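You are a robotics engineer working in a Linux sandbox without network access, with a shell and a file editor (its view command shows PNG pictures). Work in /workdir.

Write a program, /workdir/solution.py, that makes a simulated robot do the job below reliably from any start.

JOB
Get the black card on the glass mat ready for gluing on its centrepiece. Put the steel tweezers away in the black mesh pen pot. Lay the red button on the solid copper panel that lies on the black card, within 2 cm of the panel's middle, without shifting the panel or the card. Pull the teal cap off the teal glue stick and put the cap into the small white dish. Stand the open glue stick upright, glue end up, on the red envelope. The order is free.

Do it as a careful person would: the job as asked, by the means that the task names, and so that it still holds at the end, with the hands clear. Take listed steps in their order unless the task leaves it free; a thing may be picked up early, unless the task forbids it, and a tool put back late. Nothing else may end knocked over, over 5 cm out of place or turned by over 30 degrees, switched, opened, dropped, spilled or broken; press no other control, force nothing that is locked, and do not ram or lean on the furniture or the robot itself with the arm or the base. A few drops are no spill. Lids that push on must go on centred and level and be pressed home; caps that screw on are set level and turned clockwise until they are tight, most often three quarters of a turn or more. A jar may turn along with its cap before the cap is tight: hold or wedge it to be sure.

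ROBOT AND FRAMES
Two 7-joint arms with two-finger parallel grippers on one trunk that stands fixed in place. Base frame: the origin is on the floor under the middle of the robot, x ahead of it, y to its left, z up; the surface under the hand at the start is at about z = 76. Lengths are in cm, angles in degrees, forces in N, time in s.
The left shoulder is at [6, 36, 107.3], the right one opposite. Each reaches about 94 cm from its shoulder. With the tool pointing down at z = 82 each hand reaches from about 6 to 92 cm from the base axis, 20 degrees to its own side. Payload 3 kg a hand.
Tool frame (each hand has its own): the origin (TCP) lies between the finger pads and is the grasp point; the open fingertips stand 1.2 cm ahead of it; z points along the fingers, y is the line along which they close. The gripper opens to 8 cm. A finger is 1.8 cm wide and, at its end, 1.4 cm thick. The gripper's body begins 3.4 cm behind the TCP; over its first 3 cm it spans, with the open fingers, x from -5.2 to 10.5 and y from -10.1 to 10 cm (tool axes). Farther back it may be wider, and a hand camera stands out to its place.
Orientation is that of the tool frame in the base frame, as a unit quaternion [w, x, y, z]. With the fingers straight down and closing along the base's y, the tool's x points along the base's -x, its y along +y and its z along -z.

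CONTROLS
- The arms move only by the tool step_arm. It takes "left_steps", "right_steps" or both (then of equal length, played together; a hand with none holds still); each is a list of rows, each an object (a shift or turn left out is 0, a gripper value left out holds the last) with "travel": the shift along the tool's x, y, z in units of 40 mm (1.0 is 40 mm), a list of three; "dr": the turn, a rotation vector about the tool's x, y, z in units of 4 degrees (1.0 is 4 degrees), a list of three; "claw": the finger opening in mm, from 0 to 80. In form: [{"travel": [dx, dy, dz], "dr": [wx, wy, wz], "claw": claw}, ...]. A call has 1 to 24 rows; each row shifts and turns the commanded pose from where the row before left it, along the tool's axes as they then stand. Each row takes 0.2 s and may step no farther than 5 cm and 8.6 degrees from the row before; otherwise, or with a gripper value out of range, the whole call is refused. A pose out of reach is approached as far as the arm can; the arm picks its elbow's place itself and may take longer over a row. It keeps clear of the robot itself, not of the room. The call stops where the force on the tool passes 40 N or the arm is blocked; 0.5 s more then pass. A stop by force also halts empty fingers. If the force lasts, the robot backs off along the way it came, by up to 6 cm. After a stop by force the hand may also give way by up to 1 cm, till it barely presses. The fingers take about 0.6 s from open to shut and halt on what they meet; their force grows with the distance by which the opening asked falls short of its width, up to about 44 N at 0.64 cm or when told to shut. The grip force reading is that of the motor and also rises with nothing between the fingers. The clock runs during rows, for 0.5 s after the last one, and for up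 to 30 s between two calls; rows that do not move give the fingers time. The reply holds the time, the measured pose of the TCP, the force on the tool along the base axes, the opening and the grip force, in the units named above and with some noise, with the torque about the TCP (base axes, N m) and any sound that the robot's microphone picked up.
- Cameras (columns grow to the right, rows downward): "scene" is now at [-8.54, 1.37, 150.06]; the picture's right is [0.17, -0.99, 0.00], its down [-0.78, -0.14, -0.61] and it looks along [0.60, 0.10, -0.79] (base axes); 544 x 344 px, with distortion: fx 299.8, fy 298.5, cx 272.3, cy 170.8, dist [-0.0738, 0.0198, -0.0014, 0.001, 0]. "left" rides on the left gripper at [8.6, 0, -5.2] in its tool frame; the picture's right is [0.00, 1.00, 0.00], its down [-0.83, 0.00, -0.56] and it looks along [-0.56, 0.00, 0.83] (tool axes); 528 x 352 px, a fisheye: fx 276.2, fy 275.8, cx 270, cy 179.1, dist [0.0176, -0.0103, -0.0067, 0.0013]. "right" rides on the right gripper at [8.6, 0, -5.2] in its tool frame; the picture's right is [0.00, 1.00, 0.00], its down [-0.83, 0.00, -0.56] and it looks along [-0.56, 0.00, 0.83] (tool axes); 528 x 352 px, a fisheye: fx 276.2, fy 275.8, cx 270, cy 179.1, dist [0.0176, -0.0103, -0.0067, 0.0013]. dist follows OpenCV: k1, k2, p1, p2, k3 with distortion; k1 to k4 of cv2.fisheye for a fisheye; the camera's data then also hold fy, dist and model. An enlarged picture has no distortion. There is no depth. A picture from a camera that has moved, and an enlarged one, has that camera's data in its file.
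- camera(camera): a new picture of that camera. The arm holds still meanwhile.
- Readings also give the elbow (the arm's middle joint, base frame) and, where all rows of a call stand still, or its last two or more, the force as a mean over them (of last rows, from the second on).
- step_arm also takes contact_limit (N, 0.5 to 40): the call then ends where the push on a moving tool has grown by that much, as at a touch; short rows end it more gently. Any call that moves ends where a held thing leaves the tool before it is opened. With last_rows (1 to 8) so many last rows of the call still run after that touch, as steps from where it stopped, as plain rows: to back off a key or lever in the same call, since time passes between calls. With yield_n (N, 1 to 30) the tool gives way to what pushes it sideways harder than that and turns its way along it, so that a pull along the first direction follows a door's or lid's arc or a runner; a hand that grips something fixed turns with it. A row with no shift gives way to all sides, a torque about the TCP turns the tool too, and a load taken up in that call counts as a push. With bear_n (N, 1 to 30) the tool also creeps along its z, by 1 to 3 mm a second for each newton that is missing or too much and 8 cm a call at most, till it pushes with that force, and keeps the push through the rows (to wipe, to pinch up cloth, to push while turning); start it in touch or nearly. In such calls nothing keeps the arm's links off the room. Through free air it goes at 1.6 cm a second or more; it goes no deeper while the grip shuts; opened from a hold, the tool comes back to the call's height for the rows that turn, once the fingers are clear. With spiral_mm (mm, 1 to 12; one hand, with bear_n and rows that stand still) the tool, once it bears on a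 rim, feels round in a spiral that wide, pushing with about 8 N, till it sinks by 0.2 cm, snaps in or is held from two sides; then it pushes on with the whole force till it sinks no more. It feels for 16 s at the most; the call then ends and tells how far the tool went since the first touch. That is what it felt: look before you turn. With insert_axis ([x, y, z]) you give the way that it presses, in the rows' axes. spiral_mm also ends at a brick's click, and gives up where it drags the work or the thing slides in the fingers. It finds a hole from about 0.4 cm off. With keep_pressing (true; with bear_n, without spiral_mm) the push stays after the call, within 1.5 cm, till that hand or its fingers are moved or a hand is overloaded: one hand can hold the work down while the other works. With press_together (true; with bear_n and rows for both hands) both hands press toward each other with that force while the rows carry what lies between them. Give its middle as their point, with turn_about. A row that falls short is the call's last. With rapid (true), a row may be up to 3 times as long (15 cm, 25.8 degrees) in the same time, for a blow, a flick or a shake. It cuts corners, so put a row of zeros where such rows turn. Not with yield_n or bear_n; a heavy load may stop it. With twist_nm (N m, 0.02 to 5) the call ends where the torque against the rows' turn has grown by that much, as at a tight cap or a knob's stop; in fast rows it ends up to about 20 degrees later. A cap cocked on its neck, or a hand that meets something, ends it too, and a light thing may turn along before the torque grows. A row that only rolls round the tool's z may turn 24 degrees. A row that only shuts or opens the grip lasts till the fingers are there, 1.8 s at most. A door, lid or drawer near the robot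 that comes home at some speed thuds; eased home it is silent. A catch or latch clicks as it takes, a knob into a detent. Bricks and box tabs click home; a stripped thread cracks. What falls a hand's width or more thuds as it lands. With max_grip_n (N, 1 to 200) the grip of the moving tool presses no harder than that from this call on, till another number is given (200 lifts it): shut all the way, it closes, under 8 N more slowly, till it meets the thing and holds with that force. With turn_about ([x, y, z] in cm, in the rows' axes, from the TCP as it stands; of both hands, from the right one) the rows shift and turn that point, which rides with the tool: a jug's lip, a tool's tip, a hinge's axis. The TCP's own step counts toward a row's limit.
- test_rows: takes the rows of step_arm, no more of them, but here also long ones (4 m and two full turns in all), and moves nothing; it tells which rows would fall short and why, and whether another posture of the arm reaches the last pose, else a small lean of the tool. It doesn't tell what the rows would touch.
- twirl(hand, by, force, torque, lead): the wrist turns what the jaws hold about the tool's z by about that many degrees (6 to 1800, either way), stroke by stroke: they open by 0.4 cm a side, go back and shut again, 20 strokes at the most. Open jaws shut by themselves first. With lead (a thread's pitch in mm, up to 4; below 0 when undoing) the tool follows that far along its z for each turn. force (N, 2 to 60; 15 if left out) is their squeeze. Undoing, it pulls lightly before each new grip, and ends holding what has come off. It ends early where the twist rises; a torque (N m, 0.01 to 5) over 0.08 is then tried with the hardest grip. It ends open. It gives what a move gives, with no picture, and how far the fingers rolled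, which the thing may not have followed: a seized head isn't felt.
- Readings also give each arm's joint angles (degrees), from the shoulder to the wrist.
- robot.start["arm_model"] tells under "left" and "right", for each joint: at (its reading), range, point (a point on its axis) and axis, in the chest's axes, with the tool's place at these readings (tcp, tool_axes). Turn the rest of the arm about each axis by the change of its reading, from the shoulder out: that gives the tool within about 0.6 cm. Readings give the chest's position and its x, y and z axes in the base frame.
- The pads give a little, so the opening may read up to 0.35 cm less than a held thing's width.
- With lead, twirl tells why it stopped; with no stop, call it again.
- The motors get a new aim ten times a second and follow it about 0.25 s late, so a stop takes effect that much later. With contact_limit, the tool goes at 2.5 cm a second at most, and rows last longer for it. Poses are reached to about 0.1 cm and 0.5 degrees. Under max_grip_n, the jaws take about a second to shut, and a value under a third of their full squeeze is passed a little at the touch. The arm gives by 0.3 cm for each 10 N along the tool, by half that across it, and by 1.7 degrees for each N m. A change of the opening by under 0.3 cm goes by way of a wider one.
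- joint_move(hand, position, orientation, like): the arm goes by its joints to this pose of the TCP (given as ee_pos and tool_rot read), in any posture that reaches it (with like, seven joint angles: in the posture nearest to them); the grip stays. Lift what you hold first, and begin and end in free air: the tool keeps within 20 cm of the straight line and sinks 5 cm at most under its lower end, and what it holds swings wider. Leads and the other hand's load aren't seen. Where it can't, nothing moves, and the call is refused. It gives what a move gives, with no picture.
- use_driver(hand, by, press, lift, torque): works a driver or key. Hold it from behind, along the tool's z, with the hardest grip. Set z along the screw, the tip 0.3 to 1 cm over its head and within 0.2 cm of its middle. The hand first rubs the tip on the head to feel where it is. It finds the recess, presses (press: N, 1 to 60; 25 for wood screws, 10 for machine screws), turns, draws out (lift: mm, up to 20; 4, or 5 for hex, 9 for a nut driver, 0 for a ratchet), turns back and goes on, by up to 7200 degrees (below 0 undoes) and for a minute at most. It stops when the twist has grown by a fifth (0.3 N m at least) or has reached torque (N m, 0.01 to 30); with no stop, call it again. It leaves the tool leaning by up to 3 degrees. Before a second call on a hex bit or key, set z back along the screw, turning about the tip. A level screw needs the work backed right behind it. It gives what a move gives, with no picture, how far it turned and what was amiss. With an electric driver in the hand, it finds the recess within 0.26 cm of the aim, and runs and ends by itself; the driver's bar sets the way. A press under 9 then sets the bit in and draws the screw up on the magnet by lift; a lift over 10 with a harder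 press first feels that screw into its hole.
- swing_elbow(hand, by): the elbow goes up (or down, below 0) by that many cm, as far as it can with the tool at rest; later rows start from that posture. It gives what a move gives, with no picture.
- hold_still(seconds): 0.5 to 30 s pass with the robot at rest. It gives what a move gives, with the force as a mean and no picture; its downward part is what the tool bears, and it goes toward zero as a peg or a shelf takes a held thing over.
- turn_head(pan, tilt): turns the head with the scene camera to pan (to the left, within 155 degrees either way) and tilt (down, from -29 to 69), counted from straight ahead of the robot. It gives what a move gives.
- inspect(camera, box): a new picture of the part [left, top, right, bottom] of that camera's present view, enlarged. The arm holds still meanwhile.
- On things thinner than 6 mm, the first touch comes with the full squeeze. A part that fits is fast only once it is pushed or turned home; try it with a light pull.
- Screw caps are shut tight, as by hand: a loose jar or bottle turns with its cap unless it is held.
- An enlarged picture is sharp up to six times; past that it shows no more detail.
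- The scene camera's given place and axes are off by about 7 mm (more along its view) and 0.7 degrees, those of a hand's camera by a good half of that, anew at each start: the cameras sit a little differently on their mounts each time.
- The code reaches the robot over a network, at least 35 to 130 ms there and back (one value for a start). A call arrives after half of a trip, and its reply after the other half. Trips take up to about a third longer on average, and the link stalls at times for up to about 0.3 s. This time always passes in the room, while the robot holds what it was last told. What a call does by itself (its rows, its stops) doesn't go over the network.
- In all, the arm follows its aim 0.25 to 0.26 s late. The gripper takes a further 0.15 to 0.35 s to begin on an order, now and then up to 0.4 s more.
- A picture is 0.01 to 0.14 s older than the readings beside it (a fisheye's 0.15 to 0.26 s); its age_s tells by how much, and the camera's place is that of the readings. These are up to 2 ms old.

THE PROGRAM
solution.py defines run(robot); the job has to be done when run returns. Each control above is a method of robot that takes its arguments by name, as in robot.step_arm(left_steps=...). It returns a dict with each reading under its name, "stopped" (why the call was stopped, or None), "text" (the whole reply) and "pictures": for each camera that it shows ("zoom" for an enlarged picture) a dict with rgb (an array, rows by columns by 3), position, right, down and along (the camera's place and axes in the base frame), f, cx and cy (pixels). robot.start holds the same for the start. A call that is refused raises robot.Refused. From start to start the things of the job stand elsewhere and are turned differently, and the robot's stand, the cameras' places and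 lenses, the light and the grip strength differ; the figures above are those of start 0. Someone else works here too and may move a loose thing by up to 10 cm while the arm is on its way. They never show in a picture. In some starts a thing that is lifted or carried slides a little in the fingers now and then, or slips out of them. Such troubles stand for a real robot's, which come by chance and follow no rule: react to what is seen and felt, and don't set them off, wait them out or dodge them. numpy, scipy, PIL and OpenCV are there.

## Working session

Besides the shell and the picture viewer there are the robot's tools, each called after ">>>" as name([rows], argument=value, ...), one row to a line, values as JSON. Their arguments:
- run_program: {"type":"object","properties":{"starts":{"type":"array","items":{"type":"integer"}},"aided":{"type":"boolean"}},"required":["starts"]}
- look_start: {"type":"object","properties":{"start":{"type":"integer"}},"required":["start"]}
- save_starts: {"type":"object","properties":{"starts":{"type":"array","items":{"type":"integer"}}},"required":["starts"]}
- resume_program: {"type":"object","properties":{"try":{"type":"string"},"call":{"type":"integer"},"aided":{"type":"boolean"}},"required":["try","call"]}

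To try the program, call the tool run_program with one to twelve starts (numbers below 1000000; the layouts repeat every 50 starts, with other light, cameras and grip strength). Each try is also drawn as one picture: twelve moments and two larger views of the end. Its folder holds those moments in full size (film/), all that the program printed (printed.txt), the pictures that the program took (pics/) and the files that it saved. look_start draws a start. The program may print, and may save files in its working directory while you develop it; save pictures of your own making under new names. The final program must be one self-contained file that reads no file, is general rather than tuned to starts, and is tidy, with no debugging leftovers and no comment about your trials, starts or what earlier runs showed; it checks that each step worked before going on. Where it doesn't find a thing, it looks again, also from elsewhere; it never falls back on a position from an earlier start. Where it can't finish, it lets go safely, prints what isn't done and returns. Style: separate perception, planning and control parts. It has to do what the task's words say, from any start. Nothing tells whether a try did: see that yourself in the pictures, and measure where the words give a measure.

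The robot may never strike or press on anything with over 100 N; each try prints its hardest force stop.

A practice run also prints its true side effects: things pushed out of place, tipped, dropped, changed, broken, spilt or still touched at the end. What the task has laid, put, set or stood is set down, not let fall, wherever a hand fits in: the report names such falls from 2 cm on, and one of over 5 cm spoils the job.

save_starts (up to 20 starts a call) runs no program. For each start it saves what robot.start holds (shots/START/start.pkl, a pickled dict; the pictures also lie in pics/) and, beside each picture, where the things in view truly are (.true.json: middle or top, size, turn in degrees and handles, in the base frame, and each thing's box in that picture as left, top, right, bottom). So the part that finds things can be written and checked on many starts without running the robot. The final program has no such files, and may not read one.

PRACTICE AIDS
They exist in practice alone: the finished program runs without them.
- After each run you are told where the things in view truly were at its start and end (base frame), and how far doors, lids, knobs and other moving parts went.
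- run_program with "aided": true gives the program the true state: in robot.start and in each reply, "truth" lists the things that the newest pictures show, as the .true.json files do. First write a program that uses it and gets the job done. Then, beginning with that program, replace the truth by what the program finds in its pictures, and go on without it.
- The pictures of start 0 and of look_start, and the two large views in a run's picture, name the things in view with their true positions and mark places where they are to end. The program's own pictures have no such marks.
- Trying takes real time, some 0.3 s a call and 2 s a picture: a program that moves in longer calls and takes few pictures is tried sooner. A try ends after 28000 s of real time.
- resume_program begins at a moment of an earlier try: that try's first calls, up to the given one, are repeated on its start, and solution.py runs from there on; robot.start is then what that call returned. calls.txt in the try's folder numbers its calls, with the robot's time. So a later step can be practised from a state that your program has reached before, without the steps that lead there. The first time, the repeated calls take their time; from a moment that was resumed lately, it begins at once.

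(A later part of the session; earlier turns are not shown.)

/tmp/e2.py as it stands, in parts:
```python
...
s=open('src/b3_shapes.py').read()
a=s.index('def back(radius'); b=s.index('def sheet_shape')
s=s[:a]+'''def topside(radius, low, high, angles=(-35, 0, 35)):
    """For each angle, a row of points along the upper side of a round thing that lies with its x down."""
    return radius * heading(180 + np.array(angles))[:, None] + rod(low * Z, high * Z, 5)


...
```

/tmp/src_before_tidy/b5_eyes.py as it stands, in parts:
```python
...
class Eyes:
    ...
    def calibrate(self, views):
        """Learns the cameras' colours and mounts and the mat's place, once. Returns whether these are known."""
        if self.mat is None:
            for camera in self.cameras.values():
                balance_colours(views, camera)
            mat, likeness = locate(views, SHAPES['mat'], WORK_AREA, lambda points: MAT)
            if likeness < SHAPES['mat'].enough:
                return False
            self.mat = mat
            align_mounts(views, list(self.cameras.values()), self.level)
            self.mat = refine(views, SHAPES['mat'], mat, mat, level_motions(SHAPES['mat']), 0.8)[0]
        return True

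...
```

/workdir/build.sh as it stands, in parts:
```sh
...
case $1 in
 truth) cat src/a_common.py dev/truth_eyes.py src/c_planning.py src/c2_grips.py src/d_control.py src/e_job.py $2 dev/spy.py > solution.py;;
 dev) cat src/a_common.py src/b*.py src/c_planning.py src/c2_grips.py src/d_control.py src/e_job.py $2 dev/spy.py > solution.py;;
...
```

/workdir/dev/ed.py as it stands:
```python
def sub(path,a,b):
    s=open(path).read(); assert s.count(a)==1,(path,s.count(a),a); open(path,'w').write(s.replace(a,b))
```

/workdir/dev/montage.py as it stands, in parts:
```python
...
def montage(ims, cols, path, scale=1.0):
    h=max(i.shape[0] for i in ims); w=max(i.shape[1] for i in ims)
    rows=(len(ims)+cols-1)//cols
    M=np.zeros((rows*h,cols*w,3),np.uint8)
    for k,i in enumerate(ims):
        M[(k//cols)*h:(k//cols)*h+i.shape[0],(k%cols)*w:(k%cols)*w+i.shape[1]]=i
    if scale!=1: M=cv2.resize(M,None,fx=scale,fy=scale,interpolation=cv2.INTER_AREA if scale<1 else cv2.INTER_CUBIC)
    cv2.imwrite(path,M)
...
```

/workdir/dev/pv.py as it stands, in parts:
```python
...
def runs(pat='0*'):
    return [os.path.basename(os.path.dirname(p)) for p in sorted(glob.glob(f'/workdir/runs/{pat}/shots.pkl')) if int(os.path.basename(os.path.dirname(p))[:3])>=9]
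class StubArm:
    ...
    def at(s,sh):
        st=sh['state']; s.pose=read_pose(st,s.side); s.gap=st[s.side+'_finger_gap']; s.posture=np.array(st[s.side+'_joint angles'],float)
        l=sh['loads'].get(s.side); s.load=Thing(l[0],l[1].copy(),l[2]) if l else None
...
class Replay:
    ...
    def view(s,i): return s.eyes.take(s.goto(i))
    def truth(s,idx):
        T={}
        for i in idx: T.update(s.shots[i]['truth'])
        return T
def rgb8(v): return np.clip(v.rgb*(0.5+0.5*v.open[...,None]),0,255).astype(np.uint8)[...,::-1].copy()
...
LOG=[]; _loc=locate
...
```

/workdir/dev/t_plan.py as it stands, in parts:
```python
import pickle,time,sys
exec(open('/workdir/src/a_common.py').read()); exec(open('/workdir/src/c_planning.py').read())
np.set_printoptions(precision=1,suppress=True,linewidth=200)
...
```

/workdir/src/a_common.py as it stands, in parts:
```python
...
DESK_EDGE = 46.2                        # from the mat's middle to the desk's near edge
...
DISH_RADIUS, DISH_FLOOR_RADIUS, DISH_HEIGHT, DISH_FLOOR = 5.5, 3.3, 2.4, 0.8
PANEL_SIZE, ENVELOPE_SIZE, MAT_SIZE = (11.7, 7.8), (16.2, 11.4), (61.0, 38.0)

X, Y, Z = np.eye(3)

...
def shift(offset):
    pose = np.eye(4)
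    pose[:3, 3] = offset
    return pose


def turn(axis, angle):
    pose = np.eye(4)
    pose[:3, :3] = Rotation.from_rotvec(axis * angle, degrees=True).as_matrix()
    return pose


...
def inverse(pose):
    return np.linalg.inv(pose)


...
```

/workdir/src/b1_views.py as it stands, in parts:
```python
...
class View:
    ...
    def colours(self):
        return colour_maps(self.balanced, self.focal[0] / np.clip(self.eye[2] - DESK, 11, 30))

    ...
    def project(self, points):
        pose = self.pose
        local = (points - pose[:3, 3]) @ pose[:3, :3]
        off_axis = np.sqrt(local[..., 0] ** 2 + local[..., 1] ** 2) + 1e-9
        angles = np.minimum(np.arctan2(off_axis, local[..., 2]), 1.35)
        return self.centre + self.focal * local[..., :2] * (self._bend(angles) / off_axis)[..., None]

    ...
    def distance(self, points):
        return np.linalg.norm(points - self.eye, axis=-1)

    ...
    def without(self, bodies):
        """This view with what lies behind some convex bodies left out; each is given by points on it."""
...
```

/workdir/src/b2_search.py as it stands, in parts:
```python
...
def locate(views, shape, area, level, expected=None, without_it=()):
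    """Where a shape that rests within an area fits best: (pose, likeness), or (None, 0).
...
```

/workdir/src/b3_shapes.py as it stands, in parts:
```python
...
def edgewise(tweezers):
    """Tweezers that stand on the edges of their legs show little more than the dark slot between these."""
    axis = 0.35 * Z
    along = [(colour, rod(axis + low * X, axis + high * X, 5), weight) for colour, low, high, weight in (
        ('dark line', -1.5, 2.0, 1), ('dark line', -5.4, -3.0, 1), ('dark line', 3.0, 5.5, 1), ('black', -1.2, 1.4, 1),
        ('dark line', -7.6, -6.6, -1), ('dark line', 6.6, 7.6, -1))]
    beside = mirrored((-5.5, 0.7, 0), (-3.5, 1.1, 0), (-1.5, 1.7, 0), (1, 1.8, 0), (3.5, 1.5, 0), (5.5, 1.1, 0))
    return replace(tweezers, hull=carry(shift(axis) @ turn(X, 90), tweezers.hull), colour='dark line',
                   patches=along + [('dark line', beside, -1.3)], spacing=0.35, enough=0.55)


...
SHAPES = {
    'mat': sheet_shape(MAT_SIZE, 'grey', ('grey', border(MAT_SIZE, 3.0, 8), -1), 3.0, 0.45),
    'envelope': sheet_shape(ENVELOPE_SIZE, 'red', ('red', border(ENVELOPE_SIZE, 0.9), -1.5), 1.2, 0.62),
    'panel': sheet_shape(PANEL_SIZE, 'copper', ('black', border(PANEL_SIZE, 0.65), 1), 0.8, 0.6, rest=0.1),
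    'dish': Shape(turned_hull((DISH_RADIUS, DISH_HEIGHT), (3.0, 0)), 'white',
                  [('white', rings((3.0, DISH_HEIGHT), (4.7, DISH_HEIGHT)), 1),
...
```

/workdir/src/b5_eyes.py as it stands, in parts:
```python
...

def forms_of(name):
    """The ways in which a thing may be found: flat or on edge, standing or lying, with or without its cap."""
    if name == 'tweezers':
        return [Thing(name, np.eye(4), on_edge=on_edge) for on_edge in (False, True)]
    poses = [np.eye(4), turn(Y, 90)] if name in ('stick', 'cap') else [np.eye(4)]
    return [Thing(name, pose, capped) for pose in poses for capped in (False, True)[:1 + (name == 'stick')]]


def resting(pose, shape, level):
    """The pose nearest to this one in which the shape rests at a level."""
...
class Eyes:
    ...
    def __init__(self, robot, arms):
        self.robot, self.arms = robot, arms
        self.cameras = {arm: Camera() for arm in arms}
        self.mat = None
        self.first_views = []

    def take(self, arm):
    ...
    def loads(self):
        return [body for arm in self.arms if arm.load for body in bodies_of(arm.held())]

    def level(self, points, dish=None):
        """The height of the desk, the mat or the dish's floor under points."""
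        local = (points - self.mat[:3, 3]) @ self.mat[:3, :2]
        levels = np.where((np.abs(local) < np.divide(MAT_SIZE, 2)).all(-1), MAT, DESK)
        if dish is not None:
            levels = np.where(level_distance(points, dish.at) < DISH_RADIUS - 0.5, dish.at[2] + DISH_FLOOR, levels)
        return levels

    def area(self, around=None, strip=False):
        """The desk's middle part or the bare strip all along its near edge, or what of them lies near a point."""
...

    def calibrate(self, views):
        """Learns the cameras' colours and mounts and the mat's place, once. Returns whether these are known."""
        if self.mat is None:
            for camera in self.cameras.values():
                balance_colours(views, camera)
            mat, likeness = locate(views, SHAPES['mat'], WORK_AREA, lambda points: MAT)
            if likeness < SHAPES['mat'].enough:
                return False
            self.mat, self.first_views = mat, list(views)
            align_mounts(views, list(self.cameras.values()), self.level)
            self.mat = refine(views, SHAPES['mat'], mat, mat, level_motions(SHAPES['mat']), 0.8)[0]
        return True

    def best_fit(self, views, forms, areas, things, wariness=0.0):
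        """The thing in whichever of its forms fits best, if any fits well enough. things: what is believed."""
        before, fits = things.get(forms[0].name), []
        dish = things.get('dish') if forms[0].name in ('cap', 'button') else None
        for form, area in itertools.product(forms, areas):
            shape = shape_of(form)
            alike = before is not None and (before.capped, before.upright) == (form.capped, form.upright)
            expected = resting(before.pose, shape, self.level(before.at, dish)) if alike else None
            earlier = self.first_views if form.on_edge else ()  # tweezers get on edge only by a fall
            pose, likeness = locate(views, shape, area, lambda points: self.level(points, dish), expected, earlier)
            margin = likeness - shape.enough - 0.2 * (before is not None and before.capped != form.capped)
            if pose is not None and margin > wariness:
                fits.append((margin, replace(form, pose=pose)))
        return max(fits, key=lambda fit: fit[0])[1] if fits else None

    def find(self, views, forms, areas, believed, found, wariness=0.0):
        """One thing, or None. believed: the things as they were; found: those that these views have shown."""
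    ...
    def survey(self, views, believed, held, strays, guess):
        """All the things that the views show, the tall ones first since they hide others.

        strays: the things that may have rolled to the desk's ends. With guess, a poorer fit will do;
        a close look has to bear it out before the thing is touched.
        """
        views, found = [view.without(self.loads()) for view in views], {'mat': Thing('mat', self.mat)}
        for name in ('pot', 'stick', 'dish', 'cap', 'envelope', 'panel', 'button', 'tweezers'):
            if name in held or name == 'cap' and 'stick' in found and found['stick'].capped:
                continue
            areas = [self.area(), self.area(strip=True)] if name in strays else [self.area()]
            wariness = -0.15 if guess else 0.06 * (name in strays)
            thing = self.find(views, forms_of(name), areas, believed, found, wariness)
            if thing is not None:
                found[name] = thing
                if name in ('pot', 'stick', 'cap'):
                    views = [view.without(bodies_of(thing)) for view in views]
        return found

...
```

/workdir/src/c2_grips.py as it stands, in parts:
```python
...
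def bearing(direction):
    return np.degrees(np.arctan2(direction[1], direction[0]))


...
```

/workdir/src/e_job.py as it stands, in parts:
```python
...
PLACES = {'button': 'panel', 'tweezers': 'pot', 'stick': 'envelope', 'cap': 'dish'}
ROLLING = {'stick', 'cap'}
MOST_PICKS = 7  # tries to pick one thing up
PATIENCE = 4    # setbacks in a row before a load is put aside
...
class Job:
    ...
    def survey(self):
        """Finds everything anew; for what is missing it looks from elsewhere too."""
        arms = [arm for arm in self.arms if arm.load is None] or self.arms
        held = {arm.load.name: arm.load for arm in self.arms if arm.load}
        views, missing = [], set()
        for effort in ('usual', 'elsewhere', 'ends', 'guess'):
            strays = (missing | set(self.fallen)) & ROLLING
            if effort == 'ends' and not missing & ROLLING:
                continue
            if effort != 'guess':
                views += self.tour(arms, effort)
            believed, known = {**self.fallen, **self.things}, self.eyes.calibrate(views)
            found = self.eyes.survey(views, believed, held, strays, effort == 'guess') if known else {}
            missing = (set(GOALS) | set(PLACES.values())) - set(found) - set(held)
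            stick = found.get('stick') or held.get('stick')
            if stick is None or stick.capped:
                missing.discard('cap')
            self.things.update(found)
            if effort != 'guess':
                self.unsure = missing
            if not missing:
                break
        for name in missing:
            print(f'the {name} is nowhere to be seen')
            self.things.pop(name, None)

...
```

```bash
cd /workdir; head -50 runs/051_start618/printed.txt | cut -c1-200; awk '$1+0>0{n=$1} /locate (dark|steel)/{print n, $0}' runs/051_start618/calls.log | head -70
```

```text
[21] !! true [34.0, -9.6, 76.6] 104.0 90
[30] holding the tweezers
[30] !! gap 0.62 True
[37] ~~ look: tweezers seen [55.73 19.36 76.78] true [56.0, 30.4, 77.1]; tweezers turn off [ 0.97 -0.26  0.  ] yaw -117.0
[37] set the tweezers down
[37] !! laid
[37] setback: dev
[61] ~~ survey: tweezers seen [55.93 18.63 76.78] true [56.0, 30.4, 77.1]; tweezers turn off [ 0.96 -0.27  0.  ] yaw -117.0
[65] ~~ look: tweezers seen [56.08 18.65 76.78] true [56.0, 30.4, 77.1]; tweezers turn off [ 0.97 -0.25  0.  ] yaw -117.0
[67] ~~ look: tweezers seen [55.81 29.21 76.78] true [56.0, 30.4, 77.1]
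[67] things have changed on the way to the tweezers; planning anew
[73] things have changed on the way to the tweezers; planning anew
[75] ~~ look: tweezers seen [56.67 31.1  76.78] true [56.0, 30.4, 77.1]
[75] things have changed on the way to the tweezers; planning anew
[77] ~~ look: tweezers turn off [-0.39 -0.92  0.  ] yaw -117.0
[77] things have changed on the way to the tweezers; planning anew
[82] ~~ look: tweezers turn off [-0.45 -0.89  0.  ] yaw -117.0
[84] ~~ look: tweezers seen [55.66 28.51 76.78] true [56.0, 30.4, 77.1]; tweezers turn off [0.36 0.93 0.  ] yaw -117.0
[84] things have changed on the way to the tweezers; planning anew
[85] setback: could not get lined up with the tweezers
[90] ~~ look: tweezers seen [56.29 30.96 76.78] true [56.0, 30.4, 77.1]
[90] things have changed on the way to the tweezers; planning anew
[92] ~~ look: tweezers seen [56.54 30.7  76.78] true [56.0, 30.4, 77.1]
[94] ~~ look: tweezers seen [56.97 32.78 76.78] true [56.0, 30.4, 77.1]; tweezers turn off [-0.43 -0.9   0.  ] yaw -117.0
[94] things have changed on the way to the tweezers; planning anew
[100] ~~ look: tweezers seen [55.66 28.89 76.78] true [56.0, 30.4, 77.1]
[100] things have changed on the way to the tweezers; planning anew
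[105] ~~ look: tweezers seen [56.36 30.95 76.78] true [56.0, 30.4, 77.1]
[105] things have changed on the way to the tweezers; planning anew
[109] ~~ look: tweezers seen [57.34 32.59 76.78] true [56.0, 30.4, 77.1]; tweezers turn off [-0.34 -0.94  0.  ] yaw -117.0
[109] things have changed on the way to the tweezers; planning anew
[110] setback: could not get lined up with the tweezers
[115] ~~ look: tweezers seen [55.74 29.68 76.78] true [56.0, 30.4, 77.1]
[115] things have changed on the way to the tweezers; planning anew
[120] ~~ look: tweezers seen [56.54 30.77 76.78] true [56.0, 30.4, 77.1]
[120] things have changed on the way to the tweezers; planning anew
[124] ~~ look: tweezers seen [56.17 29.77 76.78] true [56.0, 30.4, 77.1]
[128] holding the tweezers
[128] !! gap 0.63 True
[135] ~~ look: tweezers seen [26.34 13.82 76.28] true [25.5, 13.7, 76.7]
[135] set the tweezers down
[135] !! laid
[135] setback: dev
[164] ~~ look: tweezers seen [26.41 13.78 76.28] true [25.5, 13.7, 76.7]
[168] holding the tweezers
[168] !! gap 0.62 True
[175] ~~ look: tweezers seen [61.26  6.02 76.78] true [61.5, 4.7, 77.1]; tweezers turn off [ 0.37 -0.93  0.  ] yaw -72.0
[175] set the tweezers down
[175] !! laid
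[175] setback: dev
21      locate steel 7.0 60 [53.97  0.47 76.78] 0.38 / 0.60
21      locate dark line 7.0 60 [33.99 -9.77 76.28] 0.74 / 0.55
24      locate dark line 7.0 60 [33.92 -9.61 76.28] 0.84 / 0.55
26      locate dark line 7.0 60 [33.91 -9.56 76.28] 0.86 / 0.55
37      locate dark line 7.0 60 [55.73 19.36 76.78] 0.74 / 0.55
61      locate steel 7.0 60 [56.07 30.43 76.78] 0.53 / 0.60
61      locate dark line 7.0 60 [55.93 18.63 76.78] 0.79 / 0.55
65      locate dark line 7.0 60 [56.08 18.65 76.78] 0.73 / 0.55
67      locate dark line 7.0 60 [55.81 29.21 76.78] 0.64 / 0.55
73      locate dark line 7.0 60 [56.35 30.5  76.78] 0.63 / 0.55
75      locate dark line 7.0 60 [56.67 31.1  76.78] 0.65 / 0.55
77      locate dark line 7.0 60 [56.18 30.6  76.78] 0.63 / 0.55
82      locate dark line 7.0 60 [56.25 30.03 76.78] 0.67 / 0.55
84      locate dark line 7.0 60 [55.66 28.51 76.78] 0.57 / 0.55
90      locate dark line 7.0 60 [56.29 30.96 76.78] 0.63 / 0.55
92      locate dark line 7.0 60 [56.54 30.7  76.78] 0.69 / 0.55
94      locate dark line 7.0 60 [56.97 32.78 76.78] 0.67 / 0.55
100      locate dark line 7.0 60 [55.66 28.89 76.78] 0.57 / 0.55
105      locate dark line 7.0 60 [56.36 30.95 76.78] 0.57 / 0.55
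107      locate dark line 7.0 60 [56.15 30.6  76.78] 0.71 / 0.55
109      locate dark line 7.0 60 [57.34 32.59 76.78] 0.61 / 0.55
115      locate dark line 7.0 60 [55.74 29.68 76.78] 0.58 / 0.55
120      locate dark line 7.0 60 [56.54 30.77 76.78] 0.65 / 0.55
122      locate dark line 7.0 60 [56.2  30.63 76.78] 0.69 / 0.55
124      locate dark line 7.0 60 [56.17 29.77 76.78] 0.59 / 0.55
135      locate dark line 7.0 60 [26.34 13.82 76.28] 0.79 / 0.55
159      locate steel 7.0 60 [54.02  0.51 76.78] 0.39 / 0.60
159      locate dark line 7.0 60 [25.88 13.55 76.28] 0.85 / 0.55
162      locate dark line 7.0 60 [26.   13.76 76.28] 0.73 / 0.55
164      locate dark line 7.0 60 [26.41 13.78 76.28] 0.72 / 0.55
175      locate dark line 7.0 60 [61.26  6.02 76.78] 0.66 / 0.55
196      locate steel 7.0 60 [61.22  6.22 76.78] 0.63 / 0.60
196      locate dark line 7.0 60 [61.36  5.99 76.78] 0.70 / 0.55
200      locate dark line 7.0 60 [61.14  6.37 76.78] 0.69 / 0.55
202      locate dark line 7.0 60 [61.76  5.16 76.78] 0.58 / 0.55
227      locate steel 7.0 60 [62.23  4.33 76.78] 0.55 / 0.60
227      locate dark line 7.0 60 [61.06  5.99 76.78] 0.62 / 0.55
230      locate dark line 7.0 60 [47.92 14.97 76.78] 0.80 / 0.55
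232      locate dark line 7.0 60 [46.84 15.22 76.78] 0.77 / 0.55
234      locate dark line 7.0 60 [59.42 13.79 76.78] 0.74 / 0.55
238      locate dark line 7.0 60 [59.68 14.2  76.78] 0.77 / 0.55
243      locate dark line 7.0 60 [60.65 12.75 76.78] 0.73 / 0.55
245      locate dark line 7.0 60 [60.6  12.7  76.78] 0.82 / 0.55
248      locate dark line 7.0 60 [60.7  12.8  76.78] 0.81 / 0.55
250      locate dark line 7.0 60 [60.67 12.85 76.78] 0.82 / 0.55
277      locate steel 7.0 60 [62.2   4.39 76.78] 0.56 / 0.60
277      locate dark line 7.0 60 [60.03 13.15 76.78] 0.82 / 0.55
281      locate dark line 7.0 60 [60.65 12.8  76.78] 0.82 / 0.55
283      locate dark line 7.0 60 [60.65 13.25 76.78] 0.81 / 0.55
310      locate steel 7.0 60 [62.54  3.74 76.78] 0.56 / 0.60
310      locate dark line 7.0 60 [59.91 13.19 76.78] 0.82 / 0.55
314      locate dark line 7.0 60 [47.45 14.58 76.78] 0.76 / 0.55
319      locate dark line 7.0 60 [46.76 14.94 76.78] 0.81 / 0.55
321      locate dark line 7.0 60 [46.81 15.09 76.78] 0.76 / 0.55
348      locate steel 7.0 60 [62.49  3.84 76.78] 0.55 / 0.60
348      locate dark line 7.0 60 [47.18 15.04 76.78] 0.81 / 0.55
352      locate dark line 7.0 60 [46.86 15.14 76.78] 0.82 / 0.55
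354      locate dark line 7.0 60 [46.86 15.14 76.78] 0.72 / 0.55
381      locate steel 7.0 60 [62.49  3.84 76.78] 0.55 / 0.60
381      locate dark line 7.0 60 [47.3  15.08 76.78] 0.80 / 0.55
385      locate dark line 7.0 60 [46.85 15.89 76.78] 0.71 / 0.55
387      locate dark line 7.0 60 [46.98 15.74 76.78] 0.69 / 0.55
414      locate steel 7.0 60 [62.45  3.84 76.78] 0.55 / 0.60
414      locate dark line 7.0 60 [47.29 15.09 76.78] 0.80 / 0.55
418      locate dark line 7.0 60 [46.96 15.14 76.78] 0.82 / 0.55
420      locate dark line 7.0 60 [47.04 15.54 76.78] 0.72 / 0.55
447      locate steel 7.0 60 [62.44  3.84 76.78] 0.54 / 0.60
447      locate dark line 7.0 60 [47.29 14.94 76.78] 0.80 / 0.55
451      locate dark line 7.0 60 [47.   15.59 76.78] 0.79 / 0.55
453      locate dark line 7.0 60 [47.04 15.19 76.78] 0.73 / 0.55
```

```bash
cd /workdir && ls -la runs/051_start618/shots.pkl; cat > dev/t72.py <<'E'
from pv import *
R=Replay(sys.argv[1])
ims=[]
for i,sh in enumerate(R.shots):
    if sh['n'] in map(int,sys.argv[2:]):
        v=R.view(i); t=sh['truth'].get('steel craft tweezers')
        if not t: continue
        p=v.project(np.array(t['centre'])[None])[0].astype(int)
        x0,y0=min(max(0,p[0]-100),528-200),min(max(0,p[1]-110),352-220)
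        for im in [rgb8(v)]+[(np.dstack([v.colours[c]]*3)*255).astype(np.uint8) for c in ('dark line','steel')]:
            ims.append(im[y0:y0+220,x0:x0+200])
montage(ims,6,'view/a.png',1.25)
print([(sh['n'],round(float(np.linalg.norm(np.array(sh['truth']['steel craft tweezers']['centre'])-sh['pictures'][sh['side']]['position'])))) for sh in R.shots if 'steel craft tweezers' in sh['truth'] and sh['n']<280])
E
dev/py dev/t72.py 051_start618 24 26 37 45 73 75 82 84 162 164 200 202
```

```text
-rw-r--r-- 1 agent agent 55489106 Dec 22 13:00 runs/051_start618/shots.pkl
[(4, 43), (6, 42), (9, 47), (14, 40), (16, 30), (18, 29), (21, 35), (24, 22), (26, 12), (37, 20), (44, 31), (46, 40), (49, 28), (54, 47), (56, 48), (58, 55), (61, 47), (65, 24), (67, 16), (73, 22), (75, 22), (77, 21), (82, 22), (84, 13), (90, 23), (92, 21), (94, 12), (100, 22), (105, 22), (107, 21), (109, 12), (115, 22), (120, 22), (122, 21), (124, 12), (135, 19), (142, 34), (144, 29), (147, 41), (152, 51), (154, 40), (156, 35), (159, 46), (162, 22), (164, 13), (175, 20), (179, 36), (181, 47), (184, 33), (189, 30), (191, 35), (193, 45), (196, 31), (200, 22), (202, 14), (210, 37), (212, 48), (215, 33), (220, 30), (222, 35), (224, 46), (227, 31), (230, 21), (232, 25), (234, 19), (238, 27), (243, 20), (245, 10), (248, 20), (250, 9), (260, 37), (262, 48), (265, 33), (270, 30), (272, 35), (274, 46), (277, 31)]
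```

View /workdir/view/a.png

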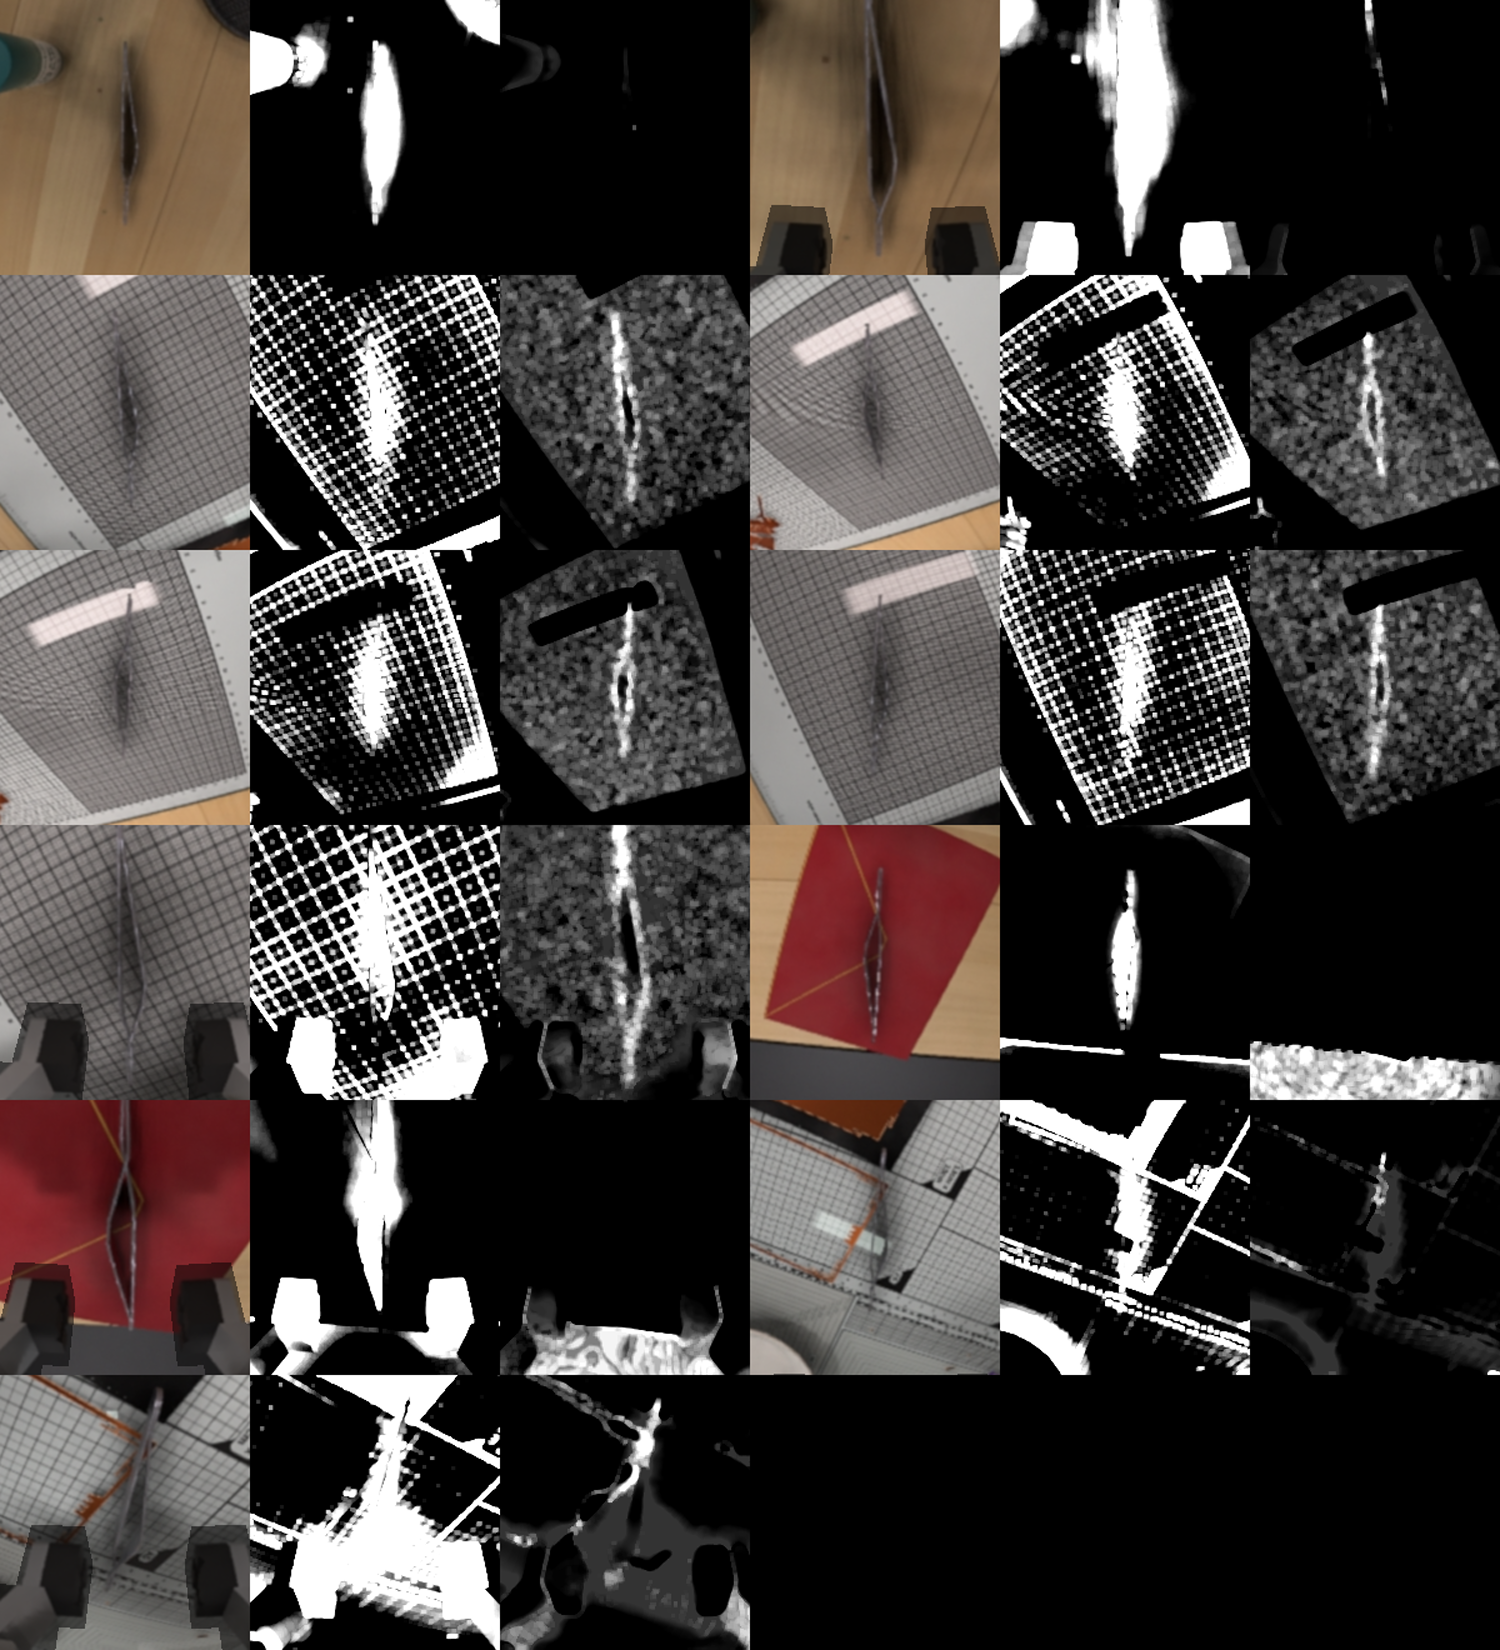

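```bash
cd /workdir && cp src_bak_1205/b2_search.py src/ && python3 - <<'E'
import sys; sys.path.insert(0,'dev')
from ed import sub
sub('src/b5_eyes.py','''        self.mat = None
        self.first_views = []
''','''        self.mat = None
''')
sub('src/b5_eyes.py','''            self.mat, self.first_views = mat, list(views)
''','''            self.mat = mat
''')
sub('src/b5_eyes.py','''            earlier = self.first_views if form.on_edge else ()  # tweezers get on edge only by a fall
            pose, likeness = locate(views, shape, area, lambda points: self.level(points, dish), expected, earlier)
''','''            area = self.off_the_mat(area) if form.on_edge else area
            pose, likeness = locate(views, shape, area, lambda points: self.level(points, dish), expected)
''')
sub('src/b5_eyes.py','''    def calibrate(self, views):''','''    def off_the_mat(self, area):
        """The part of an area in front of the mat, whose print and card have dark lines of their own."""
        near, far, right, left = area
        return near, np.clip(self.mat[0, 3] - MAT_SIZE[1] / 2 - 1.0, near + 1.0, far), right, left

    def calibrate(self, views):''')
E
cat > dev/t73.py <<'E'
from pv import *
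R=Replay('051_start618')
for i,sh in enumerate(R.shots):
    t=sh['truth'].get('steel craft tweezers')
    if sh['n']>205 or 'close_look' not in sh['stack'] or not t: continue
    v=R.view(i); at=np.array(t['centre']); out=[]
    for key in ('tweezers','tweezers on edge'):
        if key!='tweezers' and at[0]>45: continue
        S=SHAPES[key]; exp=resting(shift(at)@turn(Z,t['yaw']+180),S,R.eyes.level(at))
        a=R.eyes.area(at); a=a if key=='tweezers' else R.eyes.off_the_mat(a)
        p,l=locate([v],S,a,R.eyes.level,exp)
        d=inverse(exp)@p; out.append(f'{key}: {l:.2f} off {d[0,3]:.1f} {d[1,3]:.1f} turn {bearing(d[:3,0]):.0f}')
    print(sh['n'],at,round(v.distance(at)),' | '.join(out))
E
dev/py dev/t73.py
```

```text
24 [34.  -9.6 76.6] 22 tweezers: 0.21 off 0.6 -0.2 turn 1 | tweezers on edge: 0.84 off -0.1 -0.1 turn 0
26 [34.  -9.6 76.6] 12 tweezers: 0.28 off 0.1 -0.1 turn 0 | tweezers on edge: 0.85 off -0.1 -0.1 turn 0
37 [56.  30.4 77.1] 20 tweezers: 0.53 off -1.2 -0.0 turn 0
65 [56.  30.4 77.1] 24 tweezers: 0.68 off -0.1 -0.1 turn 1
67 [56.  30.4 77.1] 16 tweezers: 0.71 off -0.4 -0.4 turn 0
73 [56.  30.4 77.1] 23 tweezers: 0.65 off -0.7 -0.1 turn 0
75 [56.  30.4 77.1] 22 tweezers: 0.65 off -0.6 -0.1 turn 1
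77 [56.  30.4 77.1] 21 tweezers: 0.62 off -0.6 0.0 turn 3
82 [56.  30.4 77.1] 22 tweezers: 0.63 off -0.7 -0.0 turn 4
84 [56.  30.4 77.1] 13 tweezers: 0.59 off -0.4 -0.1 turn 2
90 [56.  30.4 77.1] 23 tweezers: 0.65 off -0.6 -0.0 turn 1
92 [56.  30.4 77.1] 21 tweezers: 0.62 off -0.7 -0.1 turn 0
94 [56.  30.4 77.1] 12 tweezers: 0.65 off 0.1 0.1 turn 1
100 [56.  30.4 77.1] 22 tweezers: 0.56 off -1.6 -0.1 turn 1
105 [56.  30.4 77.1] 23 tweezers: 0.63 off -0.2 -0.1 turn 1
107 [56.  30.4 77.1] 21 tweezers: 0.59 off -0.6 -0.0 turn 0
109 [56.  30.4 77.1] 13 tweezers: 0.64 off -0.5 -0.3 turn -2
115 [56.  30.4 77.1] 22 tweezers: 0.56 off -1.7 -0.2 turn 2
120 [56.  30.4 77.1] 22 tweezers: 0.68 off -0.7 -0.0 turn 1
122 [56.  30.4 77.1] 21 tweezers: 0.61 off -0.7 -0.0 turn 1
124 [56.  30.4 77.1] 12 tweezers: 0.63 off -0.7 -0.3 turn -2
135 [25.5 13.7 76.7] 19 tweezers: 0.18 off -0.2 -0.1 turn 0 | tweezers on edge: 0.81 off -0.3 -0.1 turn -0
162 [25.5 13.7 76.7] 22 tweezers: 0.18 off -0.2 -0.1 turn 0 | tweezers on edge: 0.73 off -0.5 -0.1 turn -0
164 [25.5 13.7 76.7] 13 tweezers: 0.11 off -0.7 1.0 turn 12 | tweezers on edge: 0.78 off 0.7 -0.2 turn 4
175 [61.5  4.7 77.1] 20 tweezers: 0.53 off 1.7 0.0 turn -180
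200 [61.5  4.7 77.1] 22 tweezers: 0.46 off -2.1 7.4 turn 63
202 [61.5  4.7 77.1] 14 tweezers: 0.47 off -1.3 8.6 turn -112
```

```bash
cd /workdir && cat > dev/t74.py <<'E'
from pv import *
rs=runs()[int(sys.argv[1])::2]
for run in rs:
    if int(run[:3])<28: continue
    try: R=Replay(run)
    except Exception as e: print(run,'ERR',repr(e)[:60]); continue
    groups=[[i for i,_ in g] for k,g in itertools.groupby(enumerate(R.shots),key=lambda p:p[1]['stack'][-3]=='survey') if k]
    out=[]; seen_at=[]
    for gi,g in enumerate(groups):
        g=g[:8]; T=R.truth(g); t=T.get('steel craft tweezers')
        fallen=t is not None and t['centre'][2]<77.5 and t['centre'][0]<R.eyes.mat[0,3]-20
        if fallen:
            if any(np.linalg.norm(np.subtract(a,t['centre']))<1 for a in seen_at): continue
            seen_at.append(t['centre'])
        elif gi not in (0,len(groups)-1): continue
        views=[R.view(i).without(R.eyes.loads()) for i in g]; LOG.clear()
        t0=time.process_time()
        f=R.eyes.survey(views,{},['dish','envelope','panel','button'],set(),False)
        sc={('edge' if s.colour=='dark line' else 'flat'):(p,l) for s,p,l in LOG if s.colour in('dark line','steel')}
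        def show(k):
            p,l=sc[k]
            if p is None: return f'{k} none'
            if fallen:
                d=inverse(shift(t['centre'])@turn(Z,t['yaw']+180))@p
                return f'{k} {l:.2f} off {d[0,3]:.1f} {d[1,3]:.1f} turn {bearing(d[:3,0]):.0f}'
            return f'{l:.2f}'+(f'@{p[:2,3].round()}' if l>0.4 else '')
        out.append(f'FALLEN z={t["centre"][2]} '+show('flat')+' '+show('edge') if fallen else show('edge'))
    print(run,' | '.join(out),flush=True)
E
(dev/py dev/t74.py 0 > /tmp/o0 2>&1 &  dev/py dev/t74.py 1 > /tmp/o1 2>&1; wait); sort /tmp/o0 /tmp/o1 | sed 's/edge none/-/g'
```

```text
Still running in the background as job /tmp/bash_jobs.1000/e9c7caae04fd (pid 2675).
```

```bash
cat /tmp/bash_jobs.1000/e9c7caae04fd/stdout | cut -c1-230
```

```text
030_start200 0.62@[ 23. -13.] | 0.73@[ 23. -22.]
030_start203 0.71@[23. 39.] | 0.70@[23. 39.]
030_start255 0.62@[18. 27.] | 0.60@[ 18. -12.]
030_start273 0.60@[18. 32.] | 0.57@[18. 28.]
030_start277 - | -
030_start279 0.64@[18. 26.] | 0.64@[ 18. -20.]
030_start354 0.74@[23. 38.] | 0.75@[ 23. -24.]
030_start369 0.61@[18. 27.] | 0.64@[18. 27.]
031_start114 0.48@[ 59. -19.] | -
031_start209 0.60@[18. -9.] | 0.62@[18. -9.]
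031_start214 0.47@[ 59. -19.] | 0.29
031_start276 0.69@[23. 38.] | FALLEN z=76.3 flat 0.63 off 0.1 -0.2 turn 1 edge 0.70 off -48.6 34.3 turn -49
031_start315 0.69@[ 18. -13.] | 0.67@[ 18. -13.]
031_start318 0.62@[18. 27.] | 0.65@[18. 27.]
031_start322 - | -
031_start351 0.41@[ 55. -25.]
031_start359 0.59@[18. -9.] | 0.65@[18. 27.]
031_start360 0.53@[ 59. -19.] | 0.42@[ 42. -19.]
032_start276 0.68@[23. 39.] | 0.69@[23. 40.]
032_start351 0.41@[ 55. -25.] | 0.39
032_start401 - | 0.34
032_start413 0.62@[18. 27.] | 0.57@[18. 27.]
032_start417 0.49@[ 59. -19.] | 0.45@[44. 35.]
032_start426 0.70@[23.  7.] | 0.73@[24. 38.]
033_start402 0.68@[ 18. -21.] | 0.68@[ 18. -21.]
033_start405 0.68@[18. 27.] | 0.67@[18. 27.]
033_start408 0.62@[18. 28.] | 0.65@[18. 33.]
033_start411 0.62@[18. 28.] | 0.67@[18. 27.]
033_start417 0.50@[ 59. -19.] | 0.44@[44. 36.]
033_start419 0.59@[18. 34.] | -
033_start424 0.61@[ 18. -12.] | 0.65@[18. 28.]
033_start426 0.73@[24. 38.] | 0.76@[23. 39.]
034_start315 0.68@[ 18. -13.] | 0.67@[ 18. -14.]
034_start322 - | -
034_start408 0.63@[18. 26.] | 0.66@[18. 33.]
035_start408 0.57@[18. 36.] | 0.63@[18. 31.]
036_start450 0.65@[23. 36.] | 0.71@[ 23. -23.]
036_start453 0.71@[23. 36.] | 0.69@[24. 36.]
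036_start457 0.63@[18. 27.] | 0.61@[18. 28.]
036_start458 0.59@[18. 34.] | 0.58@[18. 25.]
036_start462 0.62@[18. 28.] | 0.61@[19. 26.]
036_start470 0.63@[18. 27.] | 0.72@[37. 51.]
037_start458 0.62@[18. 27.] | 0.64@[18. 27.]
037_start470 0.63@[18. 27.] | -
037_start503 - | 0.60@[ 23. -12.]
037_start511 - | -
037_start524 - | 0.60@[18. 27.]
037_start527 0.58@[18. 27.] | -
038_start551 0.30 | FALLEN z=76.4 flat 0.76 off -0.6 0.1 turn -0 edge 0.54 off -2.2 0.5 turn -176 | 0.33
038_start554 0.71@[23. 35.] | 0.71@[23. 37.]
038_start556 0.72@[23. 35.] | 0.75@[23. 36.]
038_start559 0.59@[18. 36.] | 0.64@[18. 27.]
038_start562 0.61@[18. 25.] | 0.62@[18. 27.]
038_start566 - | -
038_start571 0.65@[18. 28.] | 0.63@[18. 27.]
038_start578 0.62@[ 18. -11.] | 0.63@[18. 26.]
039_start600 0.75@[23. 36.] | 0.74@[23. 35.]
039_start601 0.46@[ 54. -25.] | 0.36
039_start602 0.66@[18. 28.] | 0.66@[18. 28.]
039_start603 0.71@[ 23. -25.] | 0.71@[23. 36.]
039_start604 0.70@[23. 38.] | 0.70@[23. 38.]
039_start605 0.64@[18. 27.] | 0.68@[18. 27.]
039_start606 0.67@[23. 33.] | 0.68@[23. 35.]
039_start607 0.58@[18. 27.] | 0.60@[18. 33.]
039_start608 0.66@[18. 27.] | 0.60@[18. 27.]
039_start609 0.64@[18. 28.] | 0.63@[18. 27.]
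039_start610 0.48@[ 59. -19.] | 0.38
039_start611 0.66@[18. 27.] | 0.68@[18. 28.]
040_start562 0.62@[18. 27.] | 0.63@[18. 28.]
043_start276 0.69@[23. 39.]
043_start551 0.39
043_start562 0.58@[18. 29.]
046_start562 0.63@[19. 27.] | 0.62@[18. 28.]
048_start562 FALLEN z=76.5 flat 0.71 off 2.2 0.1 turn 180 edge 0.66 off -0.2 -0.5 turn -5
049_start612 0.71@[19. 42.] | FALLEN z=76.7 flat 0.59 off -0.2 -0.1 turn 2 edge 0.70 off 34.7 34.6 turn 27
049_start613 0.64@[18. 27.] | FALLEN z=76.3 flat 0.60 off -1.3 -0.0 turn 0 edge 0.64 off -5.6 21.5 turn -115
051_start618 FALLEN z=76.6 flat 0.38 off -4.9 21.8 turn 69 edge 0.74 off 0.2 -0.0 turn 1 | FALLEN z=76.7 flat 0.39 off -27.8 14.7 turn 171 edge 0.78 off -0.2 0.2 turn -179 | 0.63@[18. 27.]
```

```bash
cd /workdir && python3 - <<'E'
import sys; sys.path.insert(0,'dev')
from ed import sub
sub('src/b5_eyes.py','''    def off_the_mat(self, area):
        """The part of an area in front of the mat, whose print and card have dark lines of their own."""
        near, far, right, left = area
        return near, np.clip(self.mat[0, 3] - MAT_SIZE[1] / 2 - 1.0, near + 1.0, far), right, left
''','''    def plain_part(self, area):
        """As wide as an area, but clear of the desk's edge and the mat, which have dark lines of their own."""
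        x = self.mat[0, 3]
        return (x - DESK_EDGE + 3.0, x - MAT_SIZE[1] / 2 - 2.5, *area[2:])
''')
sub('src/b5_eyes.py','self.off_the_mat(area)','self.plain_part(area)')
sub('src/b5_eyes.py','''def forms_of(name):
    """The ways in which a thing may be found: flat or on edge, standing or lying, with or without its cap."""
    if name == 'tweezers':
''','''def forms_of(name, stray=False):
    """The ways in which a thing may be found: flat or on edge, standing or lying, with or without its cap."""
    if name == 'tweezers' and stray:
''')
sub('src/b5_eyes.py','''        strays: the things that may have rolled to the desk's ends. With guess, a poorer fit will do;
        a close look has to bear it out before the thing is touched.
''','''        strays: the things that may have fallen, and rolled to the desk's ends if they are round.
        With guess, a poorer fit will do; a close look has to bear it out before the thing is touched.
''')
sub('src/b5_eyes.py','''if name in strays else [self.area()]
            wariness = -0.15 if guess else 0.06 * (name in strays)
            thing = self.find(views, forms_of(name), areas, believed, found, wariness)
''','''if name in strays & ROLLING else [self.area()]
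            wariness = -0.15 if guess else 0.06 * (name in strays & ROLLING)
            thing = self.find(views, forms_of(name, name in strays), areas, believed, found, wariness)
''')
sub('src/e_job.py',"ROLLING = {'stick', 'cap'}\n","")
sub('src/e_job.py',"strays = (missing | set(self.fallen)) & ROLLING","strays = missing | set(self.fallen)")
sub('src/a_common.py',"(61.0, 38.0)\n","(61.0, 38.0)\nROLLING = {'stick', 'cap'}\n")
sub('src/b3_shapes.py','''                   patches=along + [('dark line', beside, -1.3)], spacing=0.35, enough=0.55)''','''                   patches=along + [('dark line', beside[side::2], -1.3) for side in (0, 1)], spacing=0.35)''')
sub('dev/t74.py',"'button'],set(),False)","'button'],{'tweezers'},False)")
sub('dev/t74.py',"if int(run[:3])<28: continue","if int(run[:3])<36: continue")
E
(dev/py dev/t74.py 0 > /tmp/o0 2>&1 &  dev/py dev/t74.py 1 > /tmp/o1 2>&1; wait); sort /tmp/o0 /tmp/o1 | sed 's/edge none/-/g' | grep -v "^[0-9a-z_]* - | -$" | cut -c1-250
```

```text
036_start450 0.43@[42. 39.] | 0.44@[41. 39.]
036_start457 0.23 | 0.34
036_start458 0.34 | 0.36
036_start462 0.31 | 0.37
036_start470 0.37 | 0.70@[37. 51.]
037_start458 0.35 | 0.37
037_start470 - | 0.33
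037_start503 - | 0.37
037_start511 0.40@[21. 26.] | 0.46@[21. 26.]
037_start524 0.36 | 0.37
037_start527 - | 0.36
038_start551 0.32 | FALLEN z=76.4 flat 0.76 off -0.6 0.1 turn -0 edge 0.50 off -0.5 -0.2 turn 179 | 0.36
038_start554 0.30 | 0.35
038_start556 0.32 | 0.29
038_start559 0.41@[25. 30.] | 0.37
038_start562 0.30 | 0.34
038_start566 - | 0.37
038_start571 0.40@[34.  1.] | 0.42@[31. -3.]
038_start578 0.36 | 0.34
039_start600 0.43@[41. 39.] | 0.43@[41. 39.]
039_start601 0.27 | 0.36
039_start602 0.31 | 0.32
039_start603 0.29 | 0.39
039_start604 0.28 | 0.36
039_start605 0.43@[25. 31.] | 0.49@[25. 30.]
039_start606 0.31 | 0.29
039_start607 0.29 | 0.48@[31. 22.]
039_start608 0.34 | 0.34
039_start609 0.38 | 0.37
039_start610 0.35 | 0.42@[43. 30.]
039_start611 0.41@[22. 26.] | 0.47@[22. 26.]
040_start562 0.31 | 0.30
043_start276 0.43@[41. 41.]
043_start551 -
043_start562 0.30
046_start562 0.30 | 0.31
048_start562 FALLEN z=76.5 flat 0.71 off 2.2 0.1 turn 180 edge 0.64 off -0.2 -0.5 turn -5
049_start612 0.36 | FALLEN z=76.7 flat 0.59 off -0.2 -0.1 turn 2 edge 0.61 off -0.2 0.5 turn -179
049_start613 - | FALLEN z=76.3 flat 0.60 off -1.3 -0.0 turn 0 edge 0.59 off -0.3 -0.5 turn -3
051_start618 FALLEN z=76.6 flat 0.38 off -4.9 21.8 turn 69 edge 0.74 off 0.2 -0.0 turn 1 | FALLEN z=76.7 flat 0.39 off -27.8 14.7 turn 171 edge 0.78 off 0.2 0.2 turn -178 | 0.26
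```

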